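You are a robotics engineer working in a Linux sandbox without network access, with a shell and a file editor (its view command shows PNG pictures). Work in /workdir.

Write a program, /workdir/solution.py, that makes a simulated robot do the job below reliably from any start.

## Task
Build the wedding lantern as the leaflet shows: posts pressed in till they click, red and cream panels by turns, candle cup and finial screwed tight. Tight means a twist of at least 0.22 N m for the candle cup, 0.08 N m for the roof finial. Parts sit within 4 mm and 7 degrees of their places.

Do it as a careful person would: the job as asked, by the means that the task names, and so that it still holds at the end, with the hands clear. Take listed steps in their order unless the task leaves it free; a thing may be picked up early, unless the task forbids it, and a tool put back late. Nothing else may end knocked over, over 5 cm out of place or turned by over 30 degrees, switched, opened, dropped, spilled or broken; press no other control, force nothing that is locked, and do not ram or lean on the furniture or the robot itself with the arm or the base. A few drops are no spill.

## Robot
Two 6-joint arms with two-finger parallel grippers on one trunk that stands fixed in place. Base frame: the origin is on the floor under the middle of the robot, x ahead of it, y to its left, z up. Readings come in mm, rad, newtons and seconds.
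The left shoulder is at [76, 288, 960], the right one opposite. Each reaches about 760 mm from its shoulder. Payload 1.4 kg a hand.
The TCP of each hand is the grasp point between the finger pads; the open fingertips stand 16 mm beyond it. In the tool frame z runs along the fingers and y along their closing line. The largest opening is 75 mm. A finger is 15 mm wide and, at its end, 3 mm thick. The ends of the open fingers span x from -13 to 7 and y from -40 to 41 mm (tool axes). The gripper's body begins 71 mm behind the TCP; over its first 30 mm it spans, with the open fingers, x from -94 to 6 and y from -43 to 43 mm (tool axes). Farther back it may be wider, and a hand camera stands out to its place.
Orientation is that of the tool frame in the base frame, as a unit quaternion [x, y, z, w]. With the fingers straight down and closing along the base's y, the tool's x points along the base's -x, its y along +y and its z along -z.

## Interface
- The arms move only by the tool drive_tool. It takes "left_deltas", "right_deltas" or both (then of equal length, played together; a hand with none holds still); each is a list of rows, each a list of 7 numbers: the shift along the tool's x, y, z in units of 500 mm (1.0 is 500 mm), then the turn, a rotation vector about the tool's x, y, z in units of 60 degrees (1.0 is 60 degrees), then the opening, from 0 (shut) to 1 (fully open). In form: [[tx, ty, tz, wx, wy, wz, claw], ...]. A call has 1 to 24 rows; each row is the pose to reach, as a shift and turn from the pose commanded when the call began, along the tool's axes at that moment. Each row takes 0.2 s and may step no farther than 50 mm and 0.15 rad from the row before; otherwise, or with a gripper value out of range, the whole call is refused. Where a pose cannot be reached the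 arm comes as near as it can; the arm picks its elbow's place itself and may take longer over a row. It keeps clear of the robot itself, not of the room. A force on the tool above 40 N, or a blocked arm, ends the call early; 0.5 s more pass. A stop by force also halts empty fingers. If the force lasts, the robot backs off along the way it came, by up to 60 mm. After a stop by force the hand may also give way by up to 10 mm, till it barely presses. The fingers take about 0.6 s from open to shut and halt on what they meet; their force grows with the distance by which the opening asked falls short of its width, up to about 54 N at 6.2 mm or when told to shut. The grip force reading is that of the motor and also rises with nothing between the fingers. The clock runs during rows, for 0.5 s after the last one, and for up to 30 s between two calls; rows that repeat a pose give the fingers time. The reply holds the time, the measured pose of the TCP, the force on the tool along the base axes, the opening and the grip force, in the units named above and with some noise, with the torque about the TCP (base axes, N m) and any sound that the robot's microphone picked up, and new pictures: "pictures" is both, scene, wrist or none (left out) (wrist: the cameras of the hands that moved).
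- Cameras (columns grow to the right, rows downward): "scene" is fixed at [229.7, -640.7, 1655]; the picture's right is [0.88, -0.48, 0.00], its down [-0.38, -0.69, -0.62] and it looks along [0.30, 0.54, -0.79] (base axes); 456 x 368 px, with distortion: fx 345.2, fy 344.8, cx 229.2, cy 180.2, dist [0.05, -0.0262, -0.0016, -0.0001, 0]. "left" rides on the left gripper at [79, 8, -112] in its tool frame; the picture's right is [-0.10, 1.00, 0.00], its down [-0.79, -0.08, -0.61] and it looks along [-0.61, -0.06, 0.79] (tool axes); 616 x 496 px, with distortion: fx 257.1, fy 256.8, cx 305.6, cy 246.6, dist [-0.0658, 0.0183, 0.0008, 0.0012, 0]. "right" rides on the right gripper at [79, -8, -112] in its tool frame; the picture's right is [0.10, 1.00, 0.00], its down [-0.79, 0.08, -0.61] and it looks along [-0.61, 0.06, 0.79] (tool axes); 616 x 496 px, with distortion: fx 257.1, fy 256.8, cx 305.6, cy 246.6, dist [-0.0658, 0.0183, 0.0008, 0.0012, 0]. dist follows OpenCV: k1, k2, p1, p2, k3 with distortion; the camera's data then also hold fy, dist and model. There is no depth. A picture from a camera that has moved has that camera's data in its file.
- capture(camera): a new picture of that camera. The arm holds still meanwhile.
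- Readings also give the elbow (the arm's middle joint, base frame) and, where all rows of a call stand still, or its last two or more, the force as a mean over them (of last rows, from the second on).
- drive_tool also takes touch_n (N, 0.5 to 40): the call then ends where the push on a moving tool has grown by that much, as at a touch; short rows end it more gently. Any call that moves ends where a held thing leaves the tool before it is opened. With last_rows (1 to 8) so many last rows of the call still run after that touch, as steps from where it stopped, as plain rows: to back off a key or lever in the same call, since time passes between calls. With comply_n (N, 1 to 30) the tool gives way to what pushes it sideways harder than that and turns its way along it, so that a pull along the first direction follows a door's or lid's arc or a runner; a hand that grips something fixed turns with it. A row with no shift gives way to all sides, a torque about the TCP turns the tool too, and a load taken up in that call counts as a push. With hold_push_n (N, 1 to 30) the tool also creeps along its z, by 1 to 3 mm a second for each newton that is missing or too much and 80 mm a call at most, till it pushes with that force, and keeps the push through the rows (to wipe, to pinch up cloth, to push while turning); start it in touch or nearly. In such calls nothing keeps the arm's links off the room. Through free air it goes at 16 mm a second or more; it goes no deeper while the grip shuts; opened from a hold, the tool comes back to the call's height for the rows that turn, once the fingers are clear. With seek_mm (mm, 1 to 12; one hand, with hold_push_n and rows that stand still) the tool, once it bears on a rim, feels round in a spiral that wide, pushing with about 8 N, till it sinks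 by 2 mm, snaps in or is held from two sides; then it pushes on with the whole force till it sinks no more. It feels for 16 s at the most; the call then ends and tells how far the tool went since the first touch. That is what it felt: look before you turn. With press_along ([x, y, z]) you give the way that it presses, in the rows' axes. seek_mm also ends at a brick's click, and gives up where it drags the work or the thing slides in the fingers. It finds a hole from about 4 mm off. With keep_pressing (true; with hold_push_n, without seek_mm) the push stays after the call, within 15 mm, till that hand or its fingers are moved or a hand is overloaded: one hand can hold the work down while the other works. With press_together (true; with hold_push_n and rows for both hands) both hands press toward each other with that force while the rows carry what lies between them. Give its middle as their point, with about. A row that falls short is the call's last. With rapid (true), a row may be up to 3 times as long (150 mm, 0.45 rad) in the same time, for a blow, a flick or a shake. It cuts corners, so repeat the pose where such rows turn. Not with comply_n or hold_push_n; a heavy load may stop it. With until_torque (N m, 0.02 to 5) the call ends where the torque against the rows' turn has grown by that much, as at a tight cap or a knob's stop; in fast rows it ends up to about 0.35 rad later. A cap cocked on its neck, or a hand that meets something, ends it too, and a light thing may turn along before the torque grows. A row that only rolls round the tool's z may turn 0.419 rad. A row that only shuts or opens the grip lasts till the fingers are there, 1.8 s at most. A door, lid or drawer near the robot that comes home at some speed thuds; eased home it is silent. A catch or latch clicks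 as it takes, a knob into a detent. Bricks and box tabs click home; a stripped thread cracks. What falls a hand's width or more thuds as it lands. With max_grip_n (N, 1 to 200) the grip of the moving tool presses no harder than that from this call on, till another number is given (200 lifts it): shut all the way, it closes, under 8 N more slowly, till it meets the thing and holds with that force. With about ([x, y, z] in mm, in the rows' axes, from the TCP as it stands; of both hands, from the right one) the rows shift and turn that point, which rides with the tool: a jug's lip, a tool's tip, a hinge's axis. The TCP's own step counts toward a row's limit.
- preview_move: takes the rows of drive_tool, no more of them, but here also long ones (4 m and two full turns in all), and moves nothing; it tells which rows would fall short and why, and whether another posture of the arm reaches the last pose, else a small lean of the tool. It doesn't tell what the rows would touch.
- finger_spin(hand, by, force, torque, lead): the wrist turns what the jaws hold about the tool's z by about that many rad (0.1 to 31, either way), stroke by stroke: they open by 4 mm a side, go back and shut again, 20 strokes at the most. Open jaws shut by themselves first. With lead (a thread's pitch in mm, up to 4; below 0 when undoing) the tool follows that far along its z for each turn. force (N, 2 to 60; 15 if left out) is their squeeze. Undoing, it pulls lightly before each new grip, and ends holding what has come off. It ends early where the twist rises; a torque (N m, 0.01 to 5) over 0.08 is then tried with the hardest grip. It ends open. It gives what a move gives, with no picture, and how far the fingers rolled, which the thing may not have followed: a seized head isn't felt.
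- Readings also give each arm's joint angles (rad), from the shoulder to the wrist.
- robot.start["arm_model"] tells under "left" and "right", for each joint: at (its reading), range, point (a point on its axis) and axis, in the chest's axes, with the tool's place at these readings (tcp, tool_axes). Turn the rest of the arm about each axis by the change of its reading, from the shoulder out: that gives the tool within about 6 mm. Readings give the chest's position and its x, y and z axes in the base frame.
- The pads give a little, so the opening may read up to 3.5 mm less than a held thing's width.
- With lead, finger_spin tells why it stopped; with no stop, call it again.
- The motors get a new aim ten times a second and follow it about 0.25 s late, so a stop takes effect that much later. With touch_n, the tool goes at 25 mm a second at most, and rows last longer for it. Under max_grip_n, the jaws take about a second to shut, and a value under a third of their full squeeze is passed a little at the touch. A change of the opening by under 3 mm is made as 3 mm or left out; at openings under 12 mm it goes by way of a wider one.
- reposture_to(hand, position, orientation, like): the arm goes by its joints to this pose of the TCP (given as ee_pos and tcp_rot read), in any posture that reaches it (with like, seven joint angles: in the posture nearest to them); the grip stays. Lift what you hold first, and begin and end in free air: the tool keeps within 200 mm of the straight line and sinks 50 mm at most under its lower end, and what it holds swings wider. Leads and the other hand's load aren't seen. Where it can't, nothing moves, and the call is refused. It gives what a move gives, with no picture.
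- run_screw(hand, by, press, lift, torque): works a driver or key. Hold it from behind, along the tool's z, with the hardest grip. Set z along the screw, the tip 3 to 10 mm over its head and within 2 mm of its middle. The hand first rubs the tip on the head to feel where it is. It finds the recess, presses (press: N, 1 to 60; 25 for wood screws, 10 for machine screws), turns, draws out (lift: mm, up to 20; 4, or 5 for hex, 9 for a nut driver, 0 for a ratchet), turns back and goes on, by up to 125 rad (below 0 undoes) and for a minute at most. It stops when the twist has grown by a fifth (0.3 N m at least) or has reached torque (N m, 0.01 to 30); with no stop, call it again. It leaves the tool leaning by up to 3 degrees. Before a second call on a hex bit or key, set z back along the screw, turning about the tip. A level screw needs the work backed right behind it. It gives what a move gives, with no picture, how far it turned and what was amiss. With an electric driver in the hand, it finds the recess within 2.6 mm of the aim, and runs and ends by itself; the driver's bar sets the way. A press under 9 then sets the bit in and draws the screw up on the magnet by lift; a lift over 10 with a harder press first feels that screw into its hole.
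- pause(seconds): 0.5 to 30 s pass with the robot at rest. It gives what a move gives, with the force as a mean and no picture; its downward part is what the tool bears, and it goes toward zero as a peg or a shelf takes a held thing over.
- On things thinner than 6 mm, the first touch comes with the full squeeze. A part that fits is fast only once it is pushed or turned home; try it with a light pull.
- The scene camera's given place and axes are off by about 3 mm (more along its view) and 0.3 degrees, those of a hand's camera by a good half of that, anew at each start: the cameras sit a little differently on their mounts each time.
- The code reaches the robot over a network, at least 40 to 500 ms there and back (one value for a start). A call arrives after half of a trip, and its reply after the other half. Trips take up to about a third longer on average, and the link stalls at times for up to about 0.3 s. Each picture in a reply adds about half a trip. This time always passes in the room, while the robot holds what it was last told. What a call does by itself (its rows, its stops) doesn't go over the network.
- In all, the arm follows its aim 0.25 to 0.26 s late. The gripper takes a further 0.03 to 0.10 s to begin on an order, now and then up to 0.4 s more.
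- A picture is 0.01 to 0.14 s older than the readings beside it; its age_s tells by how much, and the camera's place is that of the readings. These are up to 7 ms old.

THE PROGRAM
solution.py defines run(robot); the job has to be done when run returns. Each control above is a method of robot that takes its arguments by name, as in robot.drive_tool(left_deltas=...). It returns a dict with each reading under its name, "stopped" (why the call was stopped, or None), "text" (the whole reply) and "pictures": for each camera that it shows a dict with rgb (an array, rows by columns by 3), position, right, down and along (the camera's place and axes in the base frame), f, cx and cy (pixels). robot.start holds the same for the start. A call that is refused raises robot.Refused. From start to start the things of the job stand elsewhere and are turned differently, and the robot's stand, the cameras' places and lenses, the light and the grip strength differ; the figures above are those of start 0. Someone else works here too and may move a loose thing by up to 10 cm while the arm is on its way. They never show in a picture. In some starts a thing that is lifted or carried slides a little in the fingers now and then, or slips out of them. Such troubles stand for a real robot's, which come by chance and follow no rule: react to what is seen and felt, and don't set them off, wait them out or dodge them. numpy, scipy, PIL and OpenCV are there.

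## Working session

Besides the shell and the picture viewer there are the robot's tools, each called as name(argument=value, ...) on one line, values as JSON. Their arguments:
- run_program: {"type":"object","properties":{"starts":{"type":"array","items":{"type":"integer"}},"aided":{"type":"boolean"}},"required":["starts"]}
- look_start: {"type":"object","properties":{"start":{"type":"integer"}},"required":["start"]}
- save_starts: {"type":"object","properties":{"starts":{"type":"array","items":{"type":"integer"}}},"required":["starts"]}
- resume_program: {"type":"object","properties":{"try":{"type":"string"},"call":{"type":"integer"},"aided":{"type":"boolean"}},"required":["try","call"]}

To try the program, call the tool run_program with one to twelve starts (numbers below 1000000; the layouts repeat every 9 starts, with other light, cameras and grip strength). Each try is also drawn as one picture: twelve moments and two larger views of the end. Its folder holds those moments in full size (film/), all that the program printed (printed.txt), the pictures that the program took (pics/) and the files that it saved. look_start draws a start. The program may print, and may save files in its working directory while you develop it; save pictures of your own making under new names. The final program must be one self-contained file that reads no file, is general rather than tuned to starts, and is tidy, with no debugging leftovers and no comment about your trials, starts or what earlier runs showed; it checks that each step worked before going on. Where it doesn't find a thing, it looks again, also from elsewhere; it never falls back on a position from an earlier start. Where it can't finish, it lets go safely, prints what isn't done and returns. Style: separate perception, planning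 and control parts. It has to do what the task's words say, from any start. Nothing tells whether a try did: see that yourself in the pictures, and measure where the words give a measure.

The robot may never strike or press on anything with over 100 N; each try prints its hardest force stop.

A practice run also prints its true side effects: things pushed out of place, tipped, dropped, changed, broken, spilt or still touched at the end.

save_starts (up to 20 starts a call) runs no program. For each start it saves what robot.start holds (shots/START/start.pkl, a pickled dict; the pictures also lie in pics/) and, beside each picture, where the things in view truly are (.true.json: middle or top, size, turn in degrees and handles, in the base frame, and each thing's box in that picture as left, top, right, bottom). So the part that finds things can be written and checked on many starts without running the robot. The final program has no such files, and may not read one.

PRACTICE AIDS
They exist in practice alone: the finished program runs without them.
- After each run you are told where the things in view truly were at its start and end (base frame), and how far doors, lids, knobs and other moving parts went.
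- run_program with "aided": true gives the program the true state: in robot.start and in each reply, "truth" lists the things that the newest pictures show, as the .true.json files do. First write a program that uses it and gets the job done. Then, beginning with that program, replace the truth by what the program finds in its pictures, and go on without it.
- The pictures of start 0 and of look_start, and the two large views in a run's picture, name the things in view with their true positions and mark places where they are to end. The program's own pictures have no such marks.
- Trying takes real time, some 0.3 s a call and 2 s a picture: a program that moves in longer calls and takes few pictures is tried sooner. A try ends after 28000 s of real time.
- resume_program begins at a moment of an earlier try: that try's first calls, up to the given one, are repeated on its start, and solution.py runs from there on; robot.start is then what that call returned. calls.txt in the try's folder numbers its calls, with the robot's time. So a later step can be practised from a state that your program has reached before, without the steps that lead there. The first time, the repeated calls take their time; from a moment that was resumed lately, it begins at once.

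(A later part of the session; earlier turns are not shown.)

run_program(starts=[9,1,2,3,4,5,6,7,8], aided=true)

```text
start 9: the program ran to its end; ended at 1530 s after 820 calls; force stops 0; side effects: lant panel is still touched; picture: runs/024_start9/film.png
truly, at the start (base frame, mm): lantern deck middle [533.0, 154.0, 756.0], turned -98.0 degrees; battery candle middle [460.0, -56.0, 768.0], turned -119.0 degrees; wedding panel middle [477.0, -225.0, 803.0], turned -90.0 degrees; blossom panel middle [476.0, -387.0, 803.0], turned -90.0 degrees; wedding panel middle [477.0, -279.0, 803.0], turned -90.0 degrees; blossom panel middle [476.0, -441.0, 803.0], turned -90.0 degrees; wedding panel middle [476.0, -333.0, 803.0], turned -90.0 degrees; blossom panel middle [475.0, -495.0, 803.0], turned -90.0 degrees; lantern crown middle [661.0, 361.0, 748.0], turned -98.0 degrees; lantern roof middle [696.0, 180.0, 772.0], turned -96.0 degrees; candle cup middle [493.0, 36.0, 754.0], turned -108.0 degrees; lantern post middle [548.0, -226.0, 818.0], turned -90.0 degrees; lantern post middle [548.0, -280.0, 818.0], turned -90.0 degrees; lantern post middle [547.0, -334.0, 818.0], turned -90.0 degrees; lantern post middle [547.0, -388.0, 818.0], turned -90.0 degrees; lantern post middle [547.0, -442.0, 818.0], turned -90.0 degrees
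truly, at the end (base frame, mm): lantern deck middle [488.0, -80.0, 786.0], turned -96.0 degrees; battery candle middle [487.0, -79.0, 846.0], turned -136.0 degrees; wedding panel middle [519.0, -36.0, 833.0], turned -126.0 degrees; blossom panel middle [467.0, -34.0, 833.0], turned -67.0 degrees; wedding panel middle [437.0, -75.0, 833.0], turned -6.0 degrees; blossom panel middle [458.0, -120.0, 833.0], turned -125.0 degrees; wedding panel middle [508.0, -125.0, 833.0], turned -65.0 degrees; blossom panel middle [554.0, -85.0, 852.0], turned -8.0 degrees; lantern crown middle [661.0, 361.0, 748.0], turned -98.0 degrees; lantern roof middle [696.0, 180.0, 772.0], turned -96.0 degrees; candle cup middle [488.0, -79.0, 817.0], turned -138.0 degrees; lantern post middle [540.0, -56.0, 841.0], turned -57.0 degrees; lantern post middle [493.0, -22.0, 841.0], turned -56.0 degrees; lantern post middle [535.0, -113.0, 841.0], turned -66.0 degrees; lantern post middle [441.0, -46.0, 841.0], turned -43.0 degrees; lantern post middle [482.0, -137.0, 841.0], turned -50.0 degrees
FAILED cream panel 3

start 1: the program ran to its end; ended at 1142 s after 690 calls; force stops 0; side effects: none; picture: runs/024_start1/film.png
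truly, at the start (base frame, mm): lantern deck middle [561.0, 153.0, 756.0], turned -98.0 degrees; battery candle middle [491.0, -55.0, 768.0], turned -98.0 degrees; wedding panel middle [497.0, -194.0, 803.0], turned -103.0 degrees; blossom panel middle [461.0, -351.0, 803.0], turned -103.0 degrees; wedding panel middle [485.0, -246.0, 803.0], turned -103.0 degrees; blossom panel middle [449.0, -404.0, 803.0], turned -103.0 degrees; wedding panel middle [473.0, -299.0, 803.0], turned -103.0 degrees; blossom panel middle [436.0, -457.0, 803.0], turned -103.0 degrees; lantern crown middle [623.0, 361.0, 748.0], turned -122.0 degrees; lantern roof middle [719.0, 133.0, 772.0], turned -97.0 degrees; candle cup middle [482.0, 8.0, 754.0], turned -101.0 degrees; lantern post middle [567.0, -210.0, 818.0], turned -103.0 degrees; lantern post middle [554.0, -262.0, 818.0], turned -103.0 degrees; lantern post middle [542.0, -315.0, 818.0], turned -103.0 degrees; lantern post middle [530.0, -367.0, 818.0], turned -103.0 degrees; lantern post middle [518.0, -420.0, 818.0], turned -103.0 degrees
truly, at the end (base frame, mm): lantern deck middle [497.0, -88.0, 786.0], turned -92.0 degrees; battery candle middle [497.0, -89.0, 846.0], turned -111.0 degrees; wedding panel middle [522.0, -48.0, 833.0], turned -122.0 degrees; blossom panel middle [472.0, -41.0, 833.0], turned -62.0 degrees; wedding panel middle [447.0, -87.0, 833.0], turned -2.0 degrees; blossom panel middle [470.0, -130.0, 833.0], turned -122.0 degrees; wedding panel middle [520.0, -131.0, 833.0], turned -62.0 degrees; blossom panel middle [547.0, -90.0, 833.0], turned -2.0 degrees; lantern crown middle [623.0, 361.0, 748.0], turned -122.0 degrees; lantern roof middle [719.0, 133.0, 772.0], turned -97.0 degrees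; candle cup middle [497.0, -88.0, 817.0], turned -112.0 degrees; lantern post middle [548.0, -61.0, 841.0], turned -111.0 degrees; lantern post middle [546.0, -119.0, 841.0], turned -92.0 degrees; lantern post middle [499.0, -30.0, 841.0], turned -72.0 degrees; lantern post middle [495.0, -146.0, 841.0], turned -72.0 degrees; lantern post middle [448.0, -57.0, 841.0], turned -62.0 degrees
FAILED cream panel 3

start 2: the program ran to its end; ended at 1390 s after 820 calls; force stops 0; side effects: lant finial is still touched; picture: runs/024_start2/film.png
truly, at the start (base frame, mm): lantern deck middle [486.0, 120.0, 756.0], turned -97.0 degrees; battery candle middle [584.0, 36.0, 768.0], turned -113.0 degrees; wedding panel middle [440.0, -194.0, 803.0], turned -91.0 degrees; blossom panel middle [439.0, -356.0, 803.0], turned -91.0 degrees; wedding panel middle [440.0, -248.0, 803.0], turned -91.0 degrees; blossom panel middle [438.0, -410.0, 803.0], turned -91.0 degrees; wedding panel middle [439.0, -302.0, 803.0], turned -91.0 degrees; blossom panel middle [438.0, -464.0, 803.0], turned -91.0 degrees; lantern crown middle [529.0, 313.0, 748.0], turned -109.0 degrees; lantern roof middle [686.0, 192.0, 772.0], turned -99.0 degrees; candle cup middle [424.0, 10.0, 754.0], turned -104.0 degrees; lantern post middle [511.0, -194.0, 818.0], turned -91.0 degrees; lantern post middle [511.0, -248.0, 818.0], turned -91.0 degrees; lantern post middle [510.0, -302.0, 818.0], turned -91.0 degrees; lantern post middle [510.0, -356.0, 818.0], turned -91.0 degrees; lantern post middle [509.0, -410.0, 818.0], turned -91.0 degrees
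truly, at the end (base frame, mm): lantern deck middle [462.0, -62.0, 786.0], turned -155.0 degrees; battery candle middle [462.0, -61.0, 846.0], turned -116.0 degrees; wedding panel middle [440.0, -17.0, 833.0], turned -64.0 degrees; blossom panel middle [412.0, -57.0, 833.0], turned -5.0 degrees; wedding panel middle [433.0, -103.0, 833.0], turned -125.0 degrees; blossom panel middle [483.0, -107.0, 833.0], turned -64.0 degrees; lantern crown middle [461.0, -62.0, 901.0], turned -155.0 degrees; lantern roof middle [453.0, -70.0, 941.0], turned -127.0 degrees; lantern post middle [466.0, -4.0, 841.0], turned -55.0 degrees; lantern post middle [509.0, -95.0, 841.0], turned -75.0 degrees; lantern post middle [414.0, -29.0, 841.0], turned -44.0 degrees; lantern post middle [457.0, -120.0, 841.0], turned -55.0 degrees; lantern post middle [409.0, -86.0, 841.0], turned -45.0 degrees; roof finial middle [456.0, -66.0, 989.0], turned -78.0 degrees; lantern foot middle [462.0, -61.0, 776.0], turned -107.0 degrees; panel rack middle [467.0, -329.0, 753.0], turned -91.0 degrees
FAILED the finial

start 3: the program ran to its end; ended at 1260 s after 800 calls; force stops 0; side effects: lant finial is still touched; picture: runs/024_start3/film.png
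truly, at the start (base frame, mm): lantern deck middle [499.0, 119.0, 756.0], turned -108.0 degrees; battery candle middle [461.0, -57.0, 768.0], turned -100.0 degrees; wedding panel middle [548.0, -308.0, 803.0], turned -122.0 degrees; blossom panel middle [463.0, -446.0, 803.0], turned -122.0 degrees; wedding panel middle [520.0, -354.0, 803.0], turned -122.0 degrees; blossom panel middle [434.0, -492.0, 803.0], turned -122.0 degrees; wedding panel middle [491.0, -400.0, 803.0], turned -122.0 degrees; blossom panel middle [406.0, -538.0, 803.0], turned -122.0 degrees; lantern crown middle [535.0, 305.0, 748.0], turned -93.0 degrees; lantern roof middle [685.0, 157.0, 772.0], turned -100.0 degrees; candle cup middle [465.0, -1.0, 754.0], turned -86.0 degrees; lantern post middle [608.0, -346.0, 818.0], turned -122.0 degrees; lantern post middle [580.0, -391.0, 818.0], turned -122.0 degrees; lantern post middle [552.0, -437.0, 818.0], turned -122.0 degrees; lantern post middle [523.0, -483.0, 818.0], turned -122.0 degrees; lantern post middle [495.0, -529.0, 818.0], turned -122.0 degrees
truly, at the end (base frame, mm): lantern deck middle [493.0, -99.0, 786.0], turned -154.0 degrees; battery candle middle [494.0, -99.0, 846.0], turned -104.0 degrees; wedding panel middle [543.0, -102.0, 833.0], turned -3.0 degrees; wedding panel middle [469.0, -51.0, 833.0], turned -64.0 degrees; blossom panel middle [443.0, -95.0, 833.0], turned -3.0 degrees; wedding panel middle [465.0, -140.0, 833.0], turned -123.0 degrees; blossom panel middle [516.0, -147.0, 833.0], turned -64.0 degrees; lantern crown middle [493.0, -99.0, 901.0], turned -154.0 degrees; lantern roof middle [488.0, -106.0, 952.0], turned -153.0 degrees; lantern post middle [541.0, -131.0, 841.0], turned -94.0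 degrees; lantern post middle [497.0, -41.0, 841.0], turned -74.0 degrees; lantern post middle [489.0, -156.0, 841.0], turned -84.0 degrees; lantern post middle [445.0, -66.0, 841.0], turned -64.0 degrees; lantern post middle [441.0, -124.0, 841.0], turned -64.0 degrees; roof finial middle [482.0, -109.0, 1000.0], turned -53.0 degrees; lantern foot middle [493.0, -99.0, 776.0], turned -98.0 degrees
FAILED the finial

start 4: the program ran to its end; ended at 1069 s after 659 calls; force stops 0; side effects: lant panel is still touched; picture: runs/024_start4/film.png
truly, at the start (base frame, mm): lantern deck middle [506.0, 119.0, 756.0], turned -87.0 degrees; battery candle middle [453.0, -72.0, 768.0], turned -114.0 degrees; wedding panel middle [482.0, -224.0, 803.0], turned -111.0 degrees; blossom panel middle [424.0, -375.0, 803.0], turned -111.0 degrees; wedding panel middle [462.0, -275.0, 803.0], turned -111.0 degrees; blossom panel middle [404.0, -426.0, 803.0], turned -111.0 degrees; wedding panel middle [443.0, -325.0, 803.0], turned -111.0 degrees; blossom panel middle [385.0, -476.0, 803.0], turned -111.0 degrees; lantern crown middle [546.0, 323.0, 748.0], turned -112.0 degrees; lantern roof middle [722.0, 147.0, 772.0], turned -76.0 degrees; candle cup middle [461.0, -2.0, 754.0], turned -83.0 degrees; lantern post middle [548.0, -250.0, 818.0], turned -111.0 degrees; lantern post middle [529.0, -300.0, 818.0], turned -111.0 degrees; lantern post middle [509.0, -350.0, 818.0], turned -111.0 degrees; lantern post middle [490.0, -401.0, 818.0], turned -111.0 degrees; lantern post middle [471.0, -451.0, 818.0], turned -111.0 degrees
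truly, at the end (base frame, mm): lantern deck middle [468.0, -66.0, 786.0], turned -92.0 degrees; battery candle middle [468.0, -66.0, 846.0], turned -146.0 degrees; wedding panel middle [494.0, -23.0, 833.0], turned -121.0 degrees; blossom panel middle [444.0, -22.0, 861.0], turned -62.0 degrees; wedding panel middle [418.0, -65.0, 833.0], turned -1.0 degrees; blossom panel middle [404.0, -426.0, 803.0], turned -111.0 degrees; wedding panel middle [493.0, -112.0, 833.0], turned -61.0 degrees; blossom panel middle [385.0, -476.0, 803.0], turned -111.0 degrees; lantern crown middle [546.0, 323.0, 748.0], turned -112.0 degrees; lantern roof middle [722.0, 147.0, 772.0], turned -76.0 degrees; candle cup middle [468.0, -66.0, 817.0], turned -110.0 degrees; lantern post middle [519.0, -38.0, 841.0], turned -61.0 degrees; lantern post middle [469.0, -8.0, 841.0], turned -71.0 degrees; lantern post middle [517.0, -96.0, 841.0], turned -82.0 degrees; lantern post middle [418.0, -36.0, 841.0], turned -62.0 degrees; lantern post middle [466.0, -124.0, 841.0], turned -72.0 degrees
FAILED cream panel 1

start 5: the program ran to its end; ended at 1294 s after 784 calls; force stops 0; side effects: lant finial is still touched; picture: runs/024_start5/film.png
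truly, at the start (base frame, mm): lantern deck middle [565.0, 73.0, 756.0], turned -109.0 degrees; battery candle middle [462.0, -116.0, 768.0], turned -118.0 degrees; wedding panel middle [441.0, -232.0, 803.0], turned -101.0 degrees; blossom panel middle [410.0, -391.0, 803.0], turned -101.0 degrees; wedding panel middle [431.0, -285.0, 803.0], turned -101.0 degrees; blossom panel middle [400.0, -444.0, 803.0], turned -101.0 degrees; wedding panel middle [420.0, -338.0, 803.0], turned -101.0 degrees; blossom panel middle [389.0, -497.0, 803.0], turned -101.0 degrees; lantern crown middle [635.0, 277.0, 748.0], turned -89.0 degrees; lantern roof middle [792.0, 138.0, 772.0], turned -109.0 degrees; candle cup middle [513.0, -51.0, 754.0], turned -86.0 degrees; lantern post middle [511.0, -245.0, 818.0], turned -101.0 degrees; lantern post middle [500.0, -298.0, 818.0], turned -101.0 degrees; lantern post middle [490.0, -351.0, 818.0], turned -101.0 degrees; lantern post middle [480.0, -404.0, 818.0], turned -101.0 degrees; lantern post middle [469.0, -457.0, 818.0], turned -101.0 degrees
truly, at the end (base frame, mm): lantern deck middle [489.0, -103.0, 786.0], turned -156.0 degrees; battery candle middle [489.0, -103.0, 846.0], turned -125.0 degrees; wedding panel middle [467.0, -55.0, 833.0], turned -66.0 degrees; blossom panel middle [439.0, -97.0, 833.0], turned -6.0 degrees; wedding panel middle [459.0, -143.0, 833.0], turned -126.0 degrees; blossom panel middle [510.0, -152.0, 833.0], turned -66.0 degrees; lantern crown middle [489.0, -104.0, 901.0], turned -96.0 degrees; lantern roof middle [477.0, -111.0, 945.0], turned -146.0 degrees; lantern post middle [495.0, -45.0, 841.0], turned -66.0 degrees; lantern post middle [535.0, -137.0, 841.0], turned -74.0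 degrees; lantern post middle [442.0, -68.0, 841.0], turned -56.0 degrees; lantern post middle [482.0, -160.0, 841.0], turned -66.0 degrees; lantern post middle [436.0, -126.0, 841.0], turned -47.0 degrees; roof finial middle [481.0, -109.0, 993.0], turned -53.0 degrees; lantern foot middle [488.0, -103.0, 776.0], turned -104.0 degrees; panel rack middle [443.0, -370.0, 753.0], turned -101.0 degrees
FAILED the finial

start 6: the program ran to its end; ended at 1050 s after 640 calls; force stops 0; side effects: lant panel is still touched; picture: runs/024_start6/film.png
truly, at the start (base frame, mm): lantern deck middle [530.0, 160.0, 756.0], turned -100.0 degrees; battery candle middle [463.0, -132.0, 768.0], turned -93.0 degrees; wedding panel middle [467.0, -233.0, 803.0], turned -100.0 degrees; blossom panel middle [439.0, -393.0, 803.0], turned -100.0 degrees; wedding panel middle [457.0, -287.0, 803.0], turned -100.0 degrees; blossom panel middle [430.0, -446.0, 803.0], turned -100.0 degrees; wedding panel middle [448.0, -340.0, 803.0], turned -100.0 degrees; blossom panel middle [420.0, -499.0, 803.0], turned -100.0 degrees; lantern crown middle [551.0, 350.0, 748.0], turned -101.0 degrees; lantern roof middle [714.0, 213.0, 772.0], turned -92.0 degrees; candle cup middle [491.0, 22.0, 754.0], turned -110.0 degrees; lantern post middle [537.0, -246.0, 818.0], turned -100.0 degrees; lantern post middle [527.0, -299.0, 818.0], turned -100.0 degrees; lantern post middle [518.0, -352.0, 818.0], turned -100.0 degrees; lantern post middle [509.0, -405.0, 818.0], turned -100.0 degrees; lantern post middle [500.0, -459.0, 818.0], turned -100.0 degrees
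truly, at the end (base frame, mm): lantern deck middle [471.0, -89.0, 786.0], turned -93.0 degrees; battery candle middle [471.0, -89.0, 846.0], turned -94.0 degrees; wedding panel middle [499.0, -47.0, 833.0], turned -123.0 degrees; blossom panel middle [439.0, -393.0, 803.0], turned -100.0 degrees; wedding panel middle [397.0, -86.0, 863.0], turned -3.0 degrees; blossom panel middle [430.0, -446.0, 803.0], turned -100.0 degrees; wedding panel middle [448.0, -340.0, 803.0], turned -100.0 degrees; blossom panel middle [420.0, -499.0, 803.0], turned -100.0 degrees; lantern crown middle [551.0, 350.0, 748.0], turned -101.0 degrees; lantern roof middle [714.0, 213.0, 772.0], turned -92.0 degrees; candle cup middle [472.0, -89.0, 817.0], turned -139.0 degrees; lantern post middle [523.0, -63.0, 841.0], turned -64.0 degrees; lantern post middle [475.0, -31.0, 841.0], turned -64.0 degrees; lantern post middle [520.0, -121.0, 841.0], turned -64.0 degrees; lantern post middle [423.0, -57.0, 841.0], turned -53.0 degrees; lantern post middle [468.0, -147.0, 841.0], turned -63.0 degrees
FAILED red panel 2

start 7: the program ran to its end; ended at 1201 s after 692 calls; force stops 0; side effects: lant panel is still touched; picture: runs/024_start7/film.png
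truly, at the start (base frame, mm): lantern deck middle [505.0, 165.0, 756.0], turned -95.0 degrees; battery candle middle [466.0, -32.0, 768.0], turned -92.0 degrees; wedding panel middle [530.0, -177.0, 803.0], turned -116.0 degrees; blossom panel middle [459.0, -322.0, 803.0], turned -116.0 degrees; wedding panel middle [506.0, -225.0, 803.0], turned -116.0 degrees; blossom panel middle [436.0, -371.0, 803.0], turned -116.0 degrees; wedding panel middle [483.0, -274.0, 803.0], turned -116.0 degrees; blossom panel middle [412.0, -420.0, 803.0], turned -116.0 degrees; lantern crown middle [513.0, 353.0, 748.0], turned -99.0 degrees; lantern roof middle [685.0, 207.0, 772.0], turned -94.0 degrees; candle cup middle [464.0, 31.0, 754.0], turned -70.0 degrees; lantern post middle [594.0, -208.0, 818.0], turned -116.0 degrees; lantern post middle [570.0, -256.0, 818.0], turned -116.0 degrees; lantern post middle [547.0, -305.0, 818.0], turned -116.0 degrees; lantern post middle [523.0, -353.0, 818.0], turned -116.0 degrees; lantern post middle [500.0, -402.0, 818.0], turned -116.0 degrees
truly, at the end (base frame, mm): lantern deck middle [467.0, -36.0, 786.0], turned -91.0 degrees; battery candle middle [467.0, -36.0, 846.0], turned -103.0 degrees; wedding panel middle [493.0, 7.0, 833.0], turned -121.0 degrees; blossom panel middle [443.0, 8.0, 833.0], turned -60.0 degrees; wedding panel middle [417.0, -35.0, 833.0], turned -1.0 degrees; blossom panel middle [440.0, -82.0, 833.0], turned -121.0 degrees; wedding panel middle [492.0, -80.0, 833.0], turned -60.0 degrees; blossom panel middle [535.0, -36.0, 854.0], turned -2.0 degrees; lantern crown middle [513.0, 353.0, 748.0], turned -99.0 degrees; lantern roof middle [685.0, 207.0, 772.0], turned -94.0 degrees; candle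 cup middle [468.0, -36.0, 817.0], turned -133.0 degrees; lantern post middle [518.0, -8.0, 841.0], turned -81.0 degrees; lantern post middle [468.0, 22.0, 841.0], turned -80.0 degrees; lantern post middle [517.0, -66.0, 841.0], turned -91.0 degrees; lantern post middle [418.0, -6.0, 841.0], turned -70.0 degrees; lantern post middle [467.0, -94.0, 841.0], turned -71.0 degrees
FAILED cream panel 3

start 8: the program ran to its end; ended at 1209 s after 705 calls; force stops 0; side effects: lant panel is still touched; picture: runs/024_start8/film.png
truly, at the start (base frame, mm): lantern deck middle [491.0, 201.0, 756.0], turned -94.0 degrees; battery candle middle [461.0, -7.0, 768.0], turned -109.0 degrees; wedding panel middle [502.0, -159.0, 803.0], turned -93.0 degrees; blossom panel middle [492.0, -321.0, 803.0], turned -93.0 degrees; wedding panel middle [498.0, -213.0, 803.0], turned -93.0 degrees; blossom panel middle [489.0, -375.0, 803.0], turned -93.0 degrees; wedding panel middle [495.0, -267.0, 803.0], turned -93.0 degrees; blossom panel middle [485.0, -429.0, 803.0], turned -93.0 degrees; lantern crown middle [529.0, 404.0, 748.0], turned -90.0 degrees; lantern roof middle [742.0, 285.0, 772.0], turned -64.0 degrees; candle cup middle [476.0, 74.0, 754.0], turned -81.0 degrees; lantern post middle [572.0, -163.0, 818.0], turned -93.0 degrees; lantern post middle [569.0, -217.0, 818.0], turned -93.0 degrees; lantern post middle [566.0, -271.0, 818.0], turned -93.0 degrees; lantern post middle [563.0, -325.0, 818.0], turned -93.0 degrees; lantern post middle [560.0, -379.0, 818.0], turned -93.0 degrees
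truly, at the end (base frame, mm): lantern deck middle [460.0, -29.0, 786.0], turned -83.0 degrees; battery candle middle [460.0, -30.0, 846.0], turned -94.0 degrees; wedding panel middle [480.0, 17.0, 833.0], turned -113.0 degrees; blossom panel middle [430.0, 11.0, 833.0], turned -53.0 degrees; wedding panel middle [410.0, -35.0, 833.0], turned 7.0 degrees; blossom panel middle [440.0, -75.0, 833.0], turned -113.0 degrees; wedding panel middle [488.0, -67.0, 833.0], turned -53.0 degrees; blossom panel middle [529.0, -23.0, 855.0], turned 5.0 degrees; lantern crown middle [529.0, 404.0, 748.0], turned -90.0 degrees; lantern roof middle [742.0, 285.0, 772.0], turned -64.0 degrees; candle cup middle [460.0, -29.0, 817.0], turned -112.0 degrees; lantern post middle [506.0, 6.0, 841.0], turned -53.0 degrees; lantern post middle [513.0, -52.0, 841.0], turned -73.0 degrees; lantern post middle [453.0, 28.0, 841.0], turned -64.0 degrees; lantern post middle [467.0, -87.0, 841.0], turned -63.0 degrees; lantern post middle [406.0, -6.0, 841.0], turned -53.0 degrees
FAILED cream panel 3
```

```bash
cd /workdir/runs; awk 'NR%10==1' /tmp/mon.txt; for s in 9 1 2 3 4 5 6 7 8; do echo "=== $s" $(grep cpu 024_start$s/log.txt | sed -n '1p;$p'); grep -v '^ \|^==\|^STEP' 024_start$s/log.txt; grep '^   #' 024_start$s/log.txt | grep -v "heard: snap'\]" | cut -c1-200; done
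```

```text
21:29:40 Mem: 3984 361 3540 13 301 3623 1.33 1.16 0.64 1/125 1825
21:39:40 Mem: 3984 1298 2326 13 586 2686 0.44 0.54 0.60 3/164 1966
21:49:40 Mem: 3984 1551 1751 13 917 2432 0.83 0.54 0.56 3/165 2031
21:59:40 Mem: 3984 1608 1358 13 1264 2376 0.62 0.70 0.64 3/163 2095
22:09:41 Mem: 3984 645 2797 13 790 3339 0.07 0.34 0.51 2/137 2245
=== 9 cpu 6.6 21:31:10 cpu 7.4 22:06:27
cream panel 1: the cream panel 1 doesn't go in
cream panel 1: the cream panel 1 doesn't line up
cream panel 3: the cream panel 3 doesn't go in
cream panel 3: the cream panel 3 doesn't go in
cream panel 3: the cream panel 3 doesn't go in
cream panel 3: the cream panel 3 doesn't go in
cream panel 3: the cream panel 3 doesn't go in
FAILED cream panel 3
=== 1 cpu 6.7 21:30:56 cpu 8.1 22:00:34
the candle: the candle doesn't go in
post 4: the post 4 doesn't go in
post 6: the post 6 doesn't go in
cream panel 3: the cream panel 3 stands proud
cream panel 3: no grip reaches the cream panel 3
cream panel 3: no grip reaches the cream panel 3
cream panel 3: no grip reaches the cream panel 3
cream panel 3: no grip reaches the cream panel 3
FAILED cream panel 3
=== 2 cpu 7.0 21:31:14 cpu 5.0 22:08:13
the candle: the candle doesn't go in
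the candle: the candle doesn't go in
the candle: the candle doesn't go in
the candle: the candle doesn't go in
post 5: the post 5 doesn't go in
the crown: the crown isn't where it was
the finial: the finial doesn't go in
the finial: the roof isn't where it was
the finial: the roof isn't where it was
the finial: the roof isn't where it was
the finial: the roof isn't where it was
FAILED the finial
=== 3 cpu 7.0 21:31:11 cpu 6.2 22:04:33
the deck: the deck doesn't go in
the candle: the candle doesn't go in
post 2: the post 2 doesn't go in
post 6: the post 6 doesn't go in
cream panel 1: the cream panel 1 doesn't go in
the crown: the crown isn't where it was
the finial: the finial doesn't go in
the finial: the roof isn't where it was
the finial: the roof isn't where it was
the finial: the roof isn't where it was
the finial: the roof isn't where it was
FAILED the finial
=== 4 cpu 6.6 21:30:56 cpu 16.0 21:57:42
red panel 1: the red panel 1 doesn't go in
red panel 2: the red panel 2 doesn't go in
red panel 2: the red panel 2 doesn't go in
red panel 3: the red panel 3 doesn't go in
red panel 3: the red panel 3 doesn't go in
cream panel 1: the cream panel 1 doesn't go in
cream panel 1: the cream panel 1 stands proud
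cream panel 1: there is no free way for the arm
cream panel 1: there is no free way for the arm
cream panel 1: there is no free way for the arm
FAILED cream panel 1
=== 5 cpu 6.9 21:31:16 cpu 6.7 22:05:20
red panel 1: the red panel 1 doesn't go in
red panel 1: the red panel 1 doesn't go in
the finial: the finial doesn't go in
the finial: the roof isn't where it was
the finial: the roof isn't where it was
the finial: the roof isn't where it was
the finial: the roof isn't where it was
FAILED the finial
=== 6 cpu 20.6 21:31:52 cpu 11.6 21:51:27
red panel 2: the red panel 2 doesn't go in
red panel 2: the red panel 2 doesn't go in
red panel 2: the red panel 2 doesn't line up
red panel 2: the red panel 2 doesn't line up
red panel 2: the red panel 2 doesn't line up
FAILED red panel 2
=== 7 cpu 6.9 21:31:00 cpu 5.5 21:58:56
post 1: the post 1 doesn't go in
cream panel 3: the cream panel 3 doesn't go in
cream panel 3: the cream panel 3 doesn't go in
cream panel 3: the cream panel 3 doesn't go in
cream panel 3: the cream panel 3 doesn't go in
cream panel 3: the cream panel 3 doesn't go in
FAILED cream panel 3
=== 8 cpu 7.5 21:30:59 cpu 8.6 21:58:03
bringing the lantern within reach: the finial isn't where it was
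cream panel 3: the cream panel 3 doesn't go in
cream panel 3: the cream panel 3 doesn't go in
cream panel 3: the cream panel 3 doesn't go in
cream panel 3: the cream panel 3 doesn't go in
cream panel 3: the cream panel 3 doesn't go in
FAILED cream panel 3
```

```bash
cd /workdir/dev; cat > lg.sh <<'EOF'
#!/bin/bash
# lg.sh RUN START 'step name' [n steps]
awk -v s="STEP $3" -v n=${4:-1} '$0==s{p=1} /^STEP/{if(p)c++} p&&c<=n' /workdir/runs/$(printf %03d $1)_start$2/log.txt | cut -c1-190
EOF
chmod +x lg.sh; ./lg.sh 24 9 'cream panel 3' | head -70; ./lg.sh 24 7 'cream panel 3' | head -50
```

```text
STEP cream panel 3
  look #664 right cream panel 3 True n50 a0.88 d[ 0.8  0.3 -0.6] seen 2 missed [] 0.2s
  look #666 right cream panel 3 True n50 a0.92 d[ 0.2  0.3 -0.1] seen 2 missed [] 0.2s
  look #673 right seen 11 missed ['red panel 1'] 0.3s
  look #674 left seen 10 missed ['red panel 1', 'red panel 3', 'cream panel 1'] 0.3s
     held [57.8 0.5 92.6 | 106.6 -108.7 -32.6] 4.0
  look #676 right deck True n46 a0.89 d[-4.2  1.8 -1. ] cream panel 3 True n48 a0.98 d[-0. -0.  0.] seen 12 missed ['red panel 1'] 0.3s
  look #677 left deck True n44 a0.91 d[ 0. -0.  0.] cream panel 3 True n18 a1.00 d[-0. -0.  0.] seen 11 missed ['red panel 1', 'red panel 3', 'cream panel 1'] 0.2s
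     miss 4.74 [3.8 -0.9 5.0 | 0.2 0.0 0.7] slack -0.04
  look #679 right deck True n41 a0.95 d[-1.4 -0.5 -0.9] cream panel 3 True n48 a0.96 d[-0.  0.  0.] seen 12 missed ['red panel 1'] 0.3s
  look #680 left deck True n44 a0.93 d[ 0. -0.  0.] cream panel 3 True n16 a0.88 d[ 0. -0.  0.] seen 11 missed ['red panel 1', 'red panel 3', 'cream panel 1'] 0.2s
     miss 1.53 [1.1 -0.1 0.7 | 0.5 0.3 0.1] slack -0.04
  look #682 right deck True n36 a0.92 d[-0.4 -0.2 -0.2] cream panel 3 True n48 a0.98 d[-0.  0.  0.] seen 12 missed ['red panel 1'] 0.3s
  look #683 left deck True n44 a0.91 d[-0.  0.  0.] cream panel 3 True n22 a1.00 d[-0. -0. -0.] seen 11 missed ['red panel 1', 'red panel 3', 'cream panel 1'] 0.2s
     miss 0.77 [0.2 -0.5 0.4 | 0.5 0.3 0.1] slack -0.09
  look #685 right deck True n30 a0.97 d[-3.3  2.4 -0.4] cream panel 3 True n48 a0.94 d[ 0.   0.1 -0. ] seen 12 missed ['red panel 1'] 0.3s
  look #686 left deck True n44 a0.93 d[-0.  0.  0.] cream panel 3 True n28 a1.00 d[-0. -0. -0.] seen 11 missed ['red panel 1', 'red panel 3', 'cream panel 1'] 0.2s
     miss 4.24 [3.9 -1.5 0.5 | 0.2 -0.2 -0.0] slack -0.17
  look #688 right deck True n41 a0.95 d[0.1 0.3 0.1] cream panel 3 True n48 a0.83 d[-0. -0.  0.] seen 11 missed ['red panel 1'] 0.4s
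  look #689 left deck True n44 a0.93 d[-0.  0.  0.] cream panel 3 True n28 a1.00 d[ 0.  -0.   0.1] seen 11 missed ['red panel 1', 'red panel 3', 'cream panel 1'] 0.2s
     miss 0.33 [0.6 -0.5 0.1 | 0.4 0.1 0.0] slack -0.14
  look #691 right deck True n38 a0.82 d[-0.5  0.3 -0.3] cream panel 3 None n6 a1.00 d[-0. -0.  0.] seen 11 missed ['red panel 1'] 0.3s
  look #692 left deck True n44 a0.93 d[ 0.  0. -0.] cream panel 3 True n26 a0.96 d[-0.   0.  -0.1] seen 12 missed ['red panel 1', 'cream panel 1'] 0.2s
     miss 0.27 [-0.3 0.6 0.3 | -0.1 0.1 0.2] slack -0.14
  look #694 right deck True n41 a0.76 d[ 0.  -0.4 -1. ] cream panel 3 None n5 a1.00 d[-0. -0.  0.] seen 10 missed ['red panel 1'] 0.3s
  look #695 left deck True n44 a0.91 d[ 0.  0. -0.] cream panel 3 True n25 a0.72 d[-0.5 -3.5  0.3] seen 12 missed ['red panel 1', 'cream panel 1'] 0.3s
     offset [-0.9 -2.9 12.5 | -0.9 -0.2 -0.1] [3.5 0.3 4.9]
cream panel 3: the cream panel 3 doesn't go in
  look #700 right seen 11 missed ['red panel 1'] 0.3s
  look #701 left seen 11 missed ['red panel 1', 'cream panel 1'] 0.2s
     held [57.7 0.7 92.4 | 106.1 -109.2 -32.4] 4.0
  look #703 right deck True n45 a0.87 d[-1.4  1.4  0.2] cream panel 3 True n48 a0.94 d[-0. -0. -0.] seen 12 missed ['red panel 1'] 0.3s
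  look #704 left deck True n44 a0.93 d[ 0. -0. -0.] cream panel 3 True n17 a0.65 d[-0.   0.  -0.1] seen 12 missed ['red panel 1', 'cream panel 1'] 0.3s
     miss 2.13 [1.8 -0.7 3.0 | -0.1 0.2 -0.0] slack -0.04
  look #706 right deck True n39 a0.92 d[-0.9 -0.2 -0.4] cream panel 3 True n48 a0.96 d[ 0.  0. -0.] seen 12 missed ['red panel 1'] 0.4s
  look #707 left deck True n44 a0.89 d[ 0.  0. -0.] cream panel 3 True n16 a1.00 d[ 0. -0.  0.] seen 12 missed ['red panel 1', 'cream panel 1'] 0.2s
     miss 1.32 [0.7 -0.8 0.2 | -0.0 0.2 -0.1] slack -0.15
  look #709 right deck True n27 a0.96 d[-2.9  1.8 -0.6] cream panel 3 True n48 a0.96 d[ 0.   0.1 -0. ] seen 11 missed ['red panel 1'] 0.3s
  look #710 left deck True n44 a0.95 d[-0.  0. -0.] cream panel 3 True n28 a1.00 d[ 0. -0.  0.] seen 12 missed ['red panel 1', 'cream panel 1'] 0.2s
     miss 3.05 [2.5 -0.6 0.2 | -0.1 -0.0 -0.2] slack -0.17
  look #712 right deck True n31 a0.94 d[-0.2 -0.1 -0.5] cream panel 3 True n48 a0.83 d[-0.  -0.1  0. ] seen 12 missed ['red panel 1'] 0.4s
  look #713 left deck True n44 a0.91 d[-0.  0.  0.] cream panel 3 True n20 a1.00 d[-0. -0. -0.] seen 12 missed ['red panel 1', 'cream panel 1'] 0.2s
     miss 0.73 [0.5 1.1 2.2 | 0.4 -0.2 0.2] slack -0.14
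  look #715 right deck True n36 a0.83 d[0.3 0.2 0. ] cream panel 3 None n5 a1.00 d[-0. -0.  0.] seen 10 missed ['red panel 1'] 0.3s
  look #716 left deck True n44 a0.89 d[-0.  0.  0.] cream panel 3 True n25 a0.96 d[-0.  0. -0.] seen 12 missed ['red panel 1', 'cream panel 1'] 0.2s
     miss 0.51 [-0.5 0.8 -1.3 | 0.3 0.1 0.4] slack -0.14
  look #718 right deck True n34 a0.82 d[-0.3 -0.3 -0.4] cream panel 3 None n6 a0.83 d[ 0.  0. -0.] seen 11 missed ['red panel 1'] 0.3s
  look #719 left deck True n44 a0.89 d[ 0.  0. -0.] cream panel 3 True n27 a0.85 d[0. 0. 0.] seen 12 missed ['red panel 1', 'cream panel 1'] 0.2s
     miss 0.82 [1.1 0.2 1.5 | -0.1 -0.2 0.1] slack -0.14
  look #721 right deck True n38 a0.74 d[-0.1  0.3  0.4] cream panel 3 None n5 a1.00 d[-0. -0.  0.] seen 11 missed ['red panel 1'] 0.3s
  look #722 left deck True n44 a0.91 d[0. 0. 0.] cream panel 3 True n26 a0.81 d[-0.  0. -0.] seen 11 missed ['red panel 1', 'red panel 3', 'cream panel 1'] 0.2s
     miss 0.51 [-0.8 -0.4 -0.9 | -0.1 0.2 0.1] slack -0.11
  look #724 right deck True n38 a0.76 d[0. 0. 0.] cream panel 3 None n5 a1.00 d[-0. -0.  0.] seen 11 missed ['red panel 1'] 0.2s
  look #725 left deck True n44 a0.93 d[-0.  0.  0.] cream panel 3 True n26 a0.77 d[-0.  0. -0.] seen 11 missed ['red panel 1', 'red panel 3', 'cream panel 1'] 0.2s
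     miss 0.46 [-0.8 -0.4 -1.0 | -0.2 0.2 0.1] slack -0.11
  look #727 right deck True n40 a0.85 d[ 0.  -0.4 -1.4] cream panel 3 None n5 a1.00 d[-0. -0.  0.] seen 10 missed ['red panel 1'] 0.3s
  look #728 left deck True n44 a0.91 d[0. 0. 0.] cream panel 3 True n25 a0.60 d[-0.1 -0.7  0.3] seen 12 missed ['red panel 1', 'cream panel 1'] 0.3s
     offset [-0.9 -0.4 12.8 | 0.5 -0.1 -0.3] [0.  0.  3.1]
cream panel 3: the cream panel 3 doesn't go in
  look #733 right seen 11 missed ['red panel 1'] 0.3s
  look #734 left seen 11 missed ['red panel 1', 'cream panel 1'] 0.2s
     held [57.8 0.7 92.2 | 106.0 -109.2 -32.4] 4.0
  look #736 right deck True n37 a0.92 d[-1.2  1.2  0.5] cream panel 3 True n48 a0.98 d[0. 0. 0.] seen 12 missed ['red panel 1'] 0.3s
  look #737 left deck True n44 a0.91 d[ 0.  0. -0.] cream panel 3 True n24 a0.96 d[0. 0. 0.] seen 12 missed ['red panel 1', 'cream panel 1'] 0.2s
     miss 1.84 [0.5 -1.2 2.9 | -0.0 0.1 0.2] slack -0.09
  look #739 right deck True n36 a0.94 d[-0.2  0.2 -0.5] cream panel 3 True n48 a0.98 d[0. 0. 0.] seen 12 missed ['red panel 1'] 0.4s
  look #740 left deck True n44 a0.91 d[ 0.  0. -0.] cream panel 3 True n22 a1.00 d[ 0.   0.1 -0. ] seen 12 missed ['red panel 1', 'cream panel 1'] 0.2s
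     miss 0.87 [0.2 -1.0 0.6 | 0.0 0.2 0.1] slack -0.14
  look #742 right deck True n30 a0.87 d[-2.8  1.2 -0.4] cream panel 3 True n48 a0.92 d[ 0.   0.1 -0. ] seen 11 missed ['red panel 1'] 0.3s
  look #743 left deck True n44 a0.91 d[0. 0. 0.] cream panel 3 True n28 a0.96 d[0.  0.  0.1] seen 11 missed ['red panel 1', 'red panel 3', 'cream panel 1'] 0.2s
STEP cream panel 3
  look #572 right cream panel 3 True n50 a0.80 d[ 0.4 -0.9  0.2] seen 2 missed [] 0.1s
  look #574 right cream panel 3 True n50 a0.96 d[-0.5  1.2 -0.3] seen 2 missed [] 0.1s
  look #581 right seen 11 missed ['red panel 1', 'cream panel 2'] 0.3s
  look #582 left seen 12 missed ['cream panel 2'] 0.3s
     slip? [(np.float64(0.98), 49), (np.float64(0.73), 48)] [76.5 -0.0 85.2 | 100.9 -100.9 -41.7]
     held [74.7 0.7 85.7 | 100.3 -102.5 -40.1] 4.0
  look #584 right deck True n10 a0.80 d[-0.7  0.7  0.1] cream panel 3 True n49 a1.00 d[-0.   0.1  0. ] seen 13 missed ['red panel 1'] 0.4s
  look #585 left deck True n60 a0.80 d[0. 0. 0.] cream panel 3 True n24 a0.71 d[ 0.  -0.   0.1] seen 13 missed ['cream panel 2'] 0.2s
     miss 1.56 [-0.6 -1.1 3.4 | 0.1 0.2 0.2] slack -0.04
  look #587 right deck True n16 a0.81 d[-0.1  0.  -0.1] cream panel 3 True n49 a1.00 d[-0.   0.1  0. ] seen 14 missed [] 0.4s
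  look #588 left deck True n60 a0.77 d[-0.  0. -0.] cream panel 3 True n24 a0.71 d[ 0. -0.  0.] seen 13 missed ['cream panel 2'] 0.2s
     miss 0.60 [0.2 -0.8 1.2 | 0.2 0.0 0.3] slack -0.06
  look #590 right deck True n14 a0.71 d[ 0.1 -0.3  0.2] cream panel 3 True n38 a1.00 d[-0.   0.1 -0. ] seen 11 missed ['red panel 1', 'cream panel 2'] 0.4s
  look #591 left deck True n55 a0.71 d[ 0. -0.  0.] cream panel 3 True n22 a0.82 d[ 0.  -0.1 -0. ] seen 14 missed [] 0.3s
     miss 0.88 [-1.1 0.6 -1.7 | 0.2 0.2 0.3] slack -0.11
  look #593 right deck True n14 a0.79 d[ 0.5 -0.8 -0.1] cream panel 3 None n6 a0.83 d[-0. -0.  0.] seen 11 missed ['cream panel 2'] 0.3s
  look #594 left deck True n52 a0.83 d[-0.  -0.  -0.1] cream panel 3 False n29 a0.24 d[-0.  -0.  -0.1] seen 11 missed ['cream panel 1', 'cream panel 2', 'cream panel 3'] 0.3s
     miss 0.57 [0.8 0.4 -0.3 | 0.7 0.0 0.0] slack -0.08
  look #596 right deck True n13 a0.85 d[-0.2 -0.  -0.1] cream panel 3 None n6 a0.83 d[-0. -0.  0.] seen 11 missed ['cream panel 2'] 0.4s
  look #597 left deck True n52 a0.75 d[ 0. -0.  0.] cream panel 3 False n29 a0.31 d[ 0. -0.  0.] seen 12 missed ['cream panel 2', 'cream panel 3'] 0.3s
     miss 0.48 [0.4 0.5 0.0 | 0.7 0.2 0.1] slack -0.05
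  look #599 right deck True n15 a0.80 d[-0.1 -0.4 -0.8] cream panel 3 None n1 a0.00 d[-0. -0.  0.] seen 11 missed ['cream panel 2'] 0.3s
  look #600 left deck True n52 a0.69 d[ 0.  0. -0.] cream panel 3 True n25 a0.68 d[ 0.2  3.3 -0.4] seen 13 missed ['cream panel 2'] 0.3s
     offset [-0.3 4.2 11.8 | 2.2 0.2 0.1] [2.7 0.4 4.8]
cream panel 3: the cream panel 3 doesn't go in
  look #605 right seen 11 missed ['red panel 1', 'cream panel 2'] 0.3s
  look #606 left seen 12 missed ['cream panel 2'] 0.2s
     slip? [(np.float64(1.0), 49), (np.float64(0.67), 48)] [74.6 0.8 85.9 | 100.0 -102.8 -39.9]
     held [74.7 0.8 85.6 | 99.9 -102.9 -39.9] 4.0
  look #608 right deck None n10 a0.70 d[0.2 0.4 0.2] cream panel 3 True n49 a1.00 d[-0.   0.1 -0. ] seen 12 missed ['red panel 1'] 0.4s
  look #609 left deck True n60 a0.78 d[-0.  0.  0.] cream panel 3 True n24 a0.67 d[ 0.  -0.1  0.1] seen 13 missed ['cream panel 2'] 0.2s
     miss 1.34 [-1.4 -0.1 3.4 | 0.3 0.2 0.1] slack -0.11
  look #611 right deck None n18 a0.72 d[-0.6 -0.3 -0.2] cream panel 3 True n49 a0.88 d[-0.   0.1  0. ] seen 10 missed ['red panel 1', 'cream panel 2'] 0.3s
  look #612 left deck True n55 a0.78 d[-0.  0. -0.] cream panel 3 True n23 a0.87 d[ 0. -0. -0.] seen 14 missed [] 0.3s
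     miss 1.01 [1.1 0.4 0.8 | -0.1 -0.1 0.2] slack -0.11
  look #614 right deck True n15 a0.80 d[ 0.4 -0.7  0.1] cream panel 3 None n5 a1.00 d[ 0. -0.  0.] seen 11 missed ['cream panel 2'] 0.4s
  look #615 left deck True n52 a0.73 d[-0.  0.  0.] cream panel 3 False n36 a0.36 d[-0.  0.  0.] seen 12 missed ['cream panel 2', 'cream panel 3'] 0.2s
     miss 0.59 [-0.6 -1.4 -0.9 | 0.3 0.2 0.2] slack -0.13
  look #617 right deck True n15 a0.87 d[ 0.1  0.6 -0.2] cream panel 3 None n6 a0.83 d[-0. -0. -0.] seen 11 missed ['cream panel 2'] 0.5s
  look #618 left deck True n52 a0.77 d[-0.  0. -0.] cream panel 3 False n29 a0.28 d[-0.  0. -0.] seen 13 missed ['cream panel 3'] 0.2s
     miss 0.69 [0.2 -0.8 0.2 | 0.4 0.1 0.1] slack -0.14
  look #620 right deck True n12 a0.75 d[-0.5 -0.  -0. ] cream panel 3 None n6 a1.00 d[-0.  0. -0.] seen 11 missed ['cream panel 2'] 0.3s
  look #621 left deck True n52 a0.73 d[ 0. -0. -0.] cream panel 3 False n29 a0.28 d[ 0. -0. -0.] seen 12 missed ['cream panel 2', 'cream panel 3'] 0.3s
     miss 0.68 [0.5 0.5 1.0 | 0.6 0.1 0.2] slack -0.09
  look #623 right deck True n12 a0.83 d[ 0.  0. -0.] cream panel 3 None n6 a1.00 d[-0.  0. -0.] seen 11 missed ['cream panel 2'] 0.2s
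  look #624 left deck True n52 a0.75 d[-0. -0. -0.] cream panel 3 False n29 a0.31 d[ 0. -0. -0.] seen 12 missed ['cream panel 2', 'cream panel 3'] 0.3s
     miss 0.40 [0.5 0.5 1.0 | 0.6 0.1 0.2] slack -0.10
  look #626 right deck True n15 a0.80 d[-0.3 -0.1 -1. ] cream panel 3 None n1 a0.00 d[-0. -0.  0.] seen 11 missed ['cream panel 2'] 0.3s
  look #627 left deck True n52 a0.77 d[0.1 0.  0. ] cream panel 3 True n25 a0.60 d[ 0.2  3.  -0.6] seen 13 missed ['cream panel 2'] 0.3s
```

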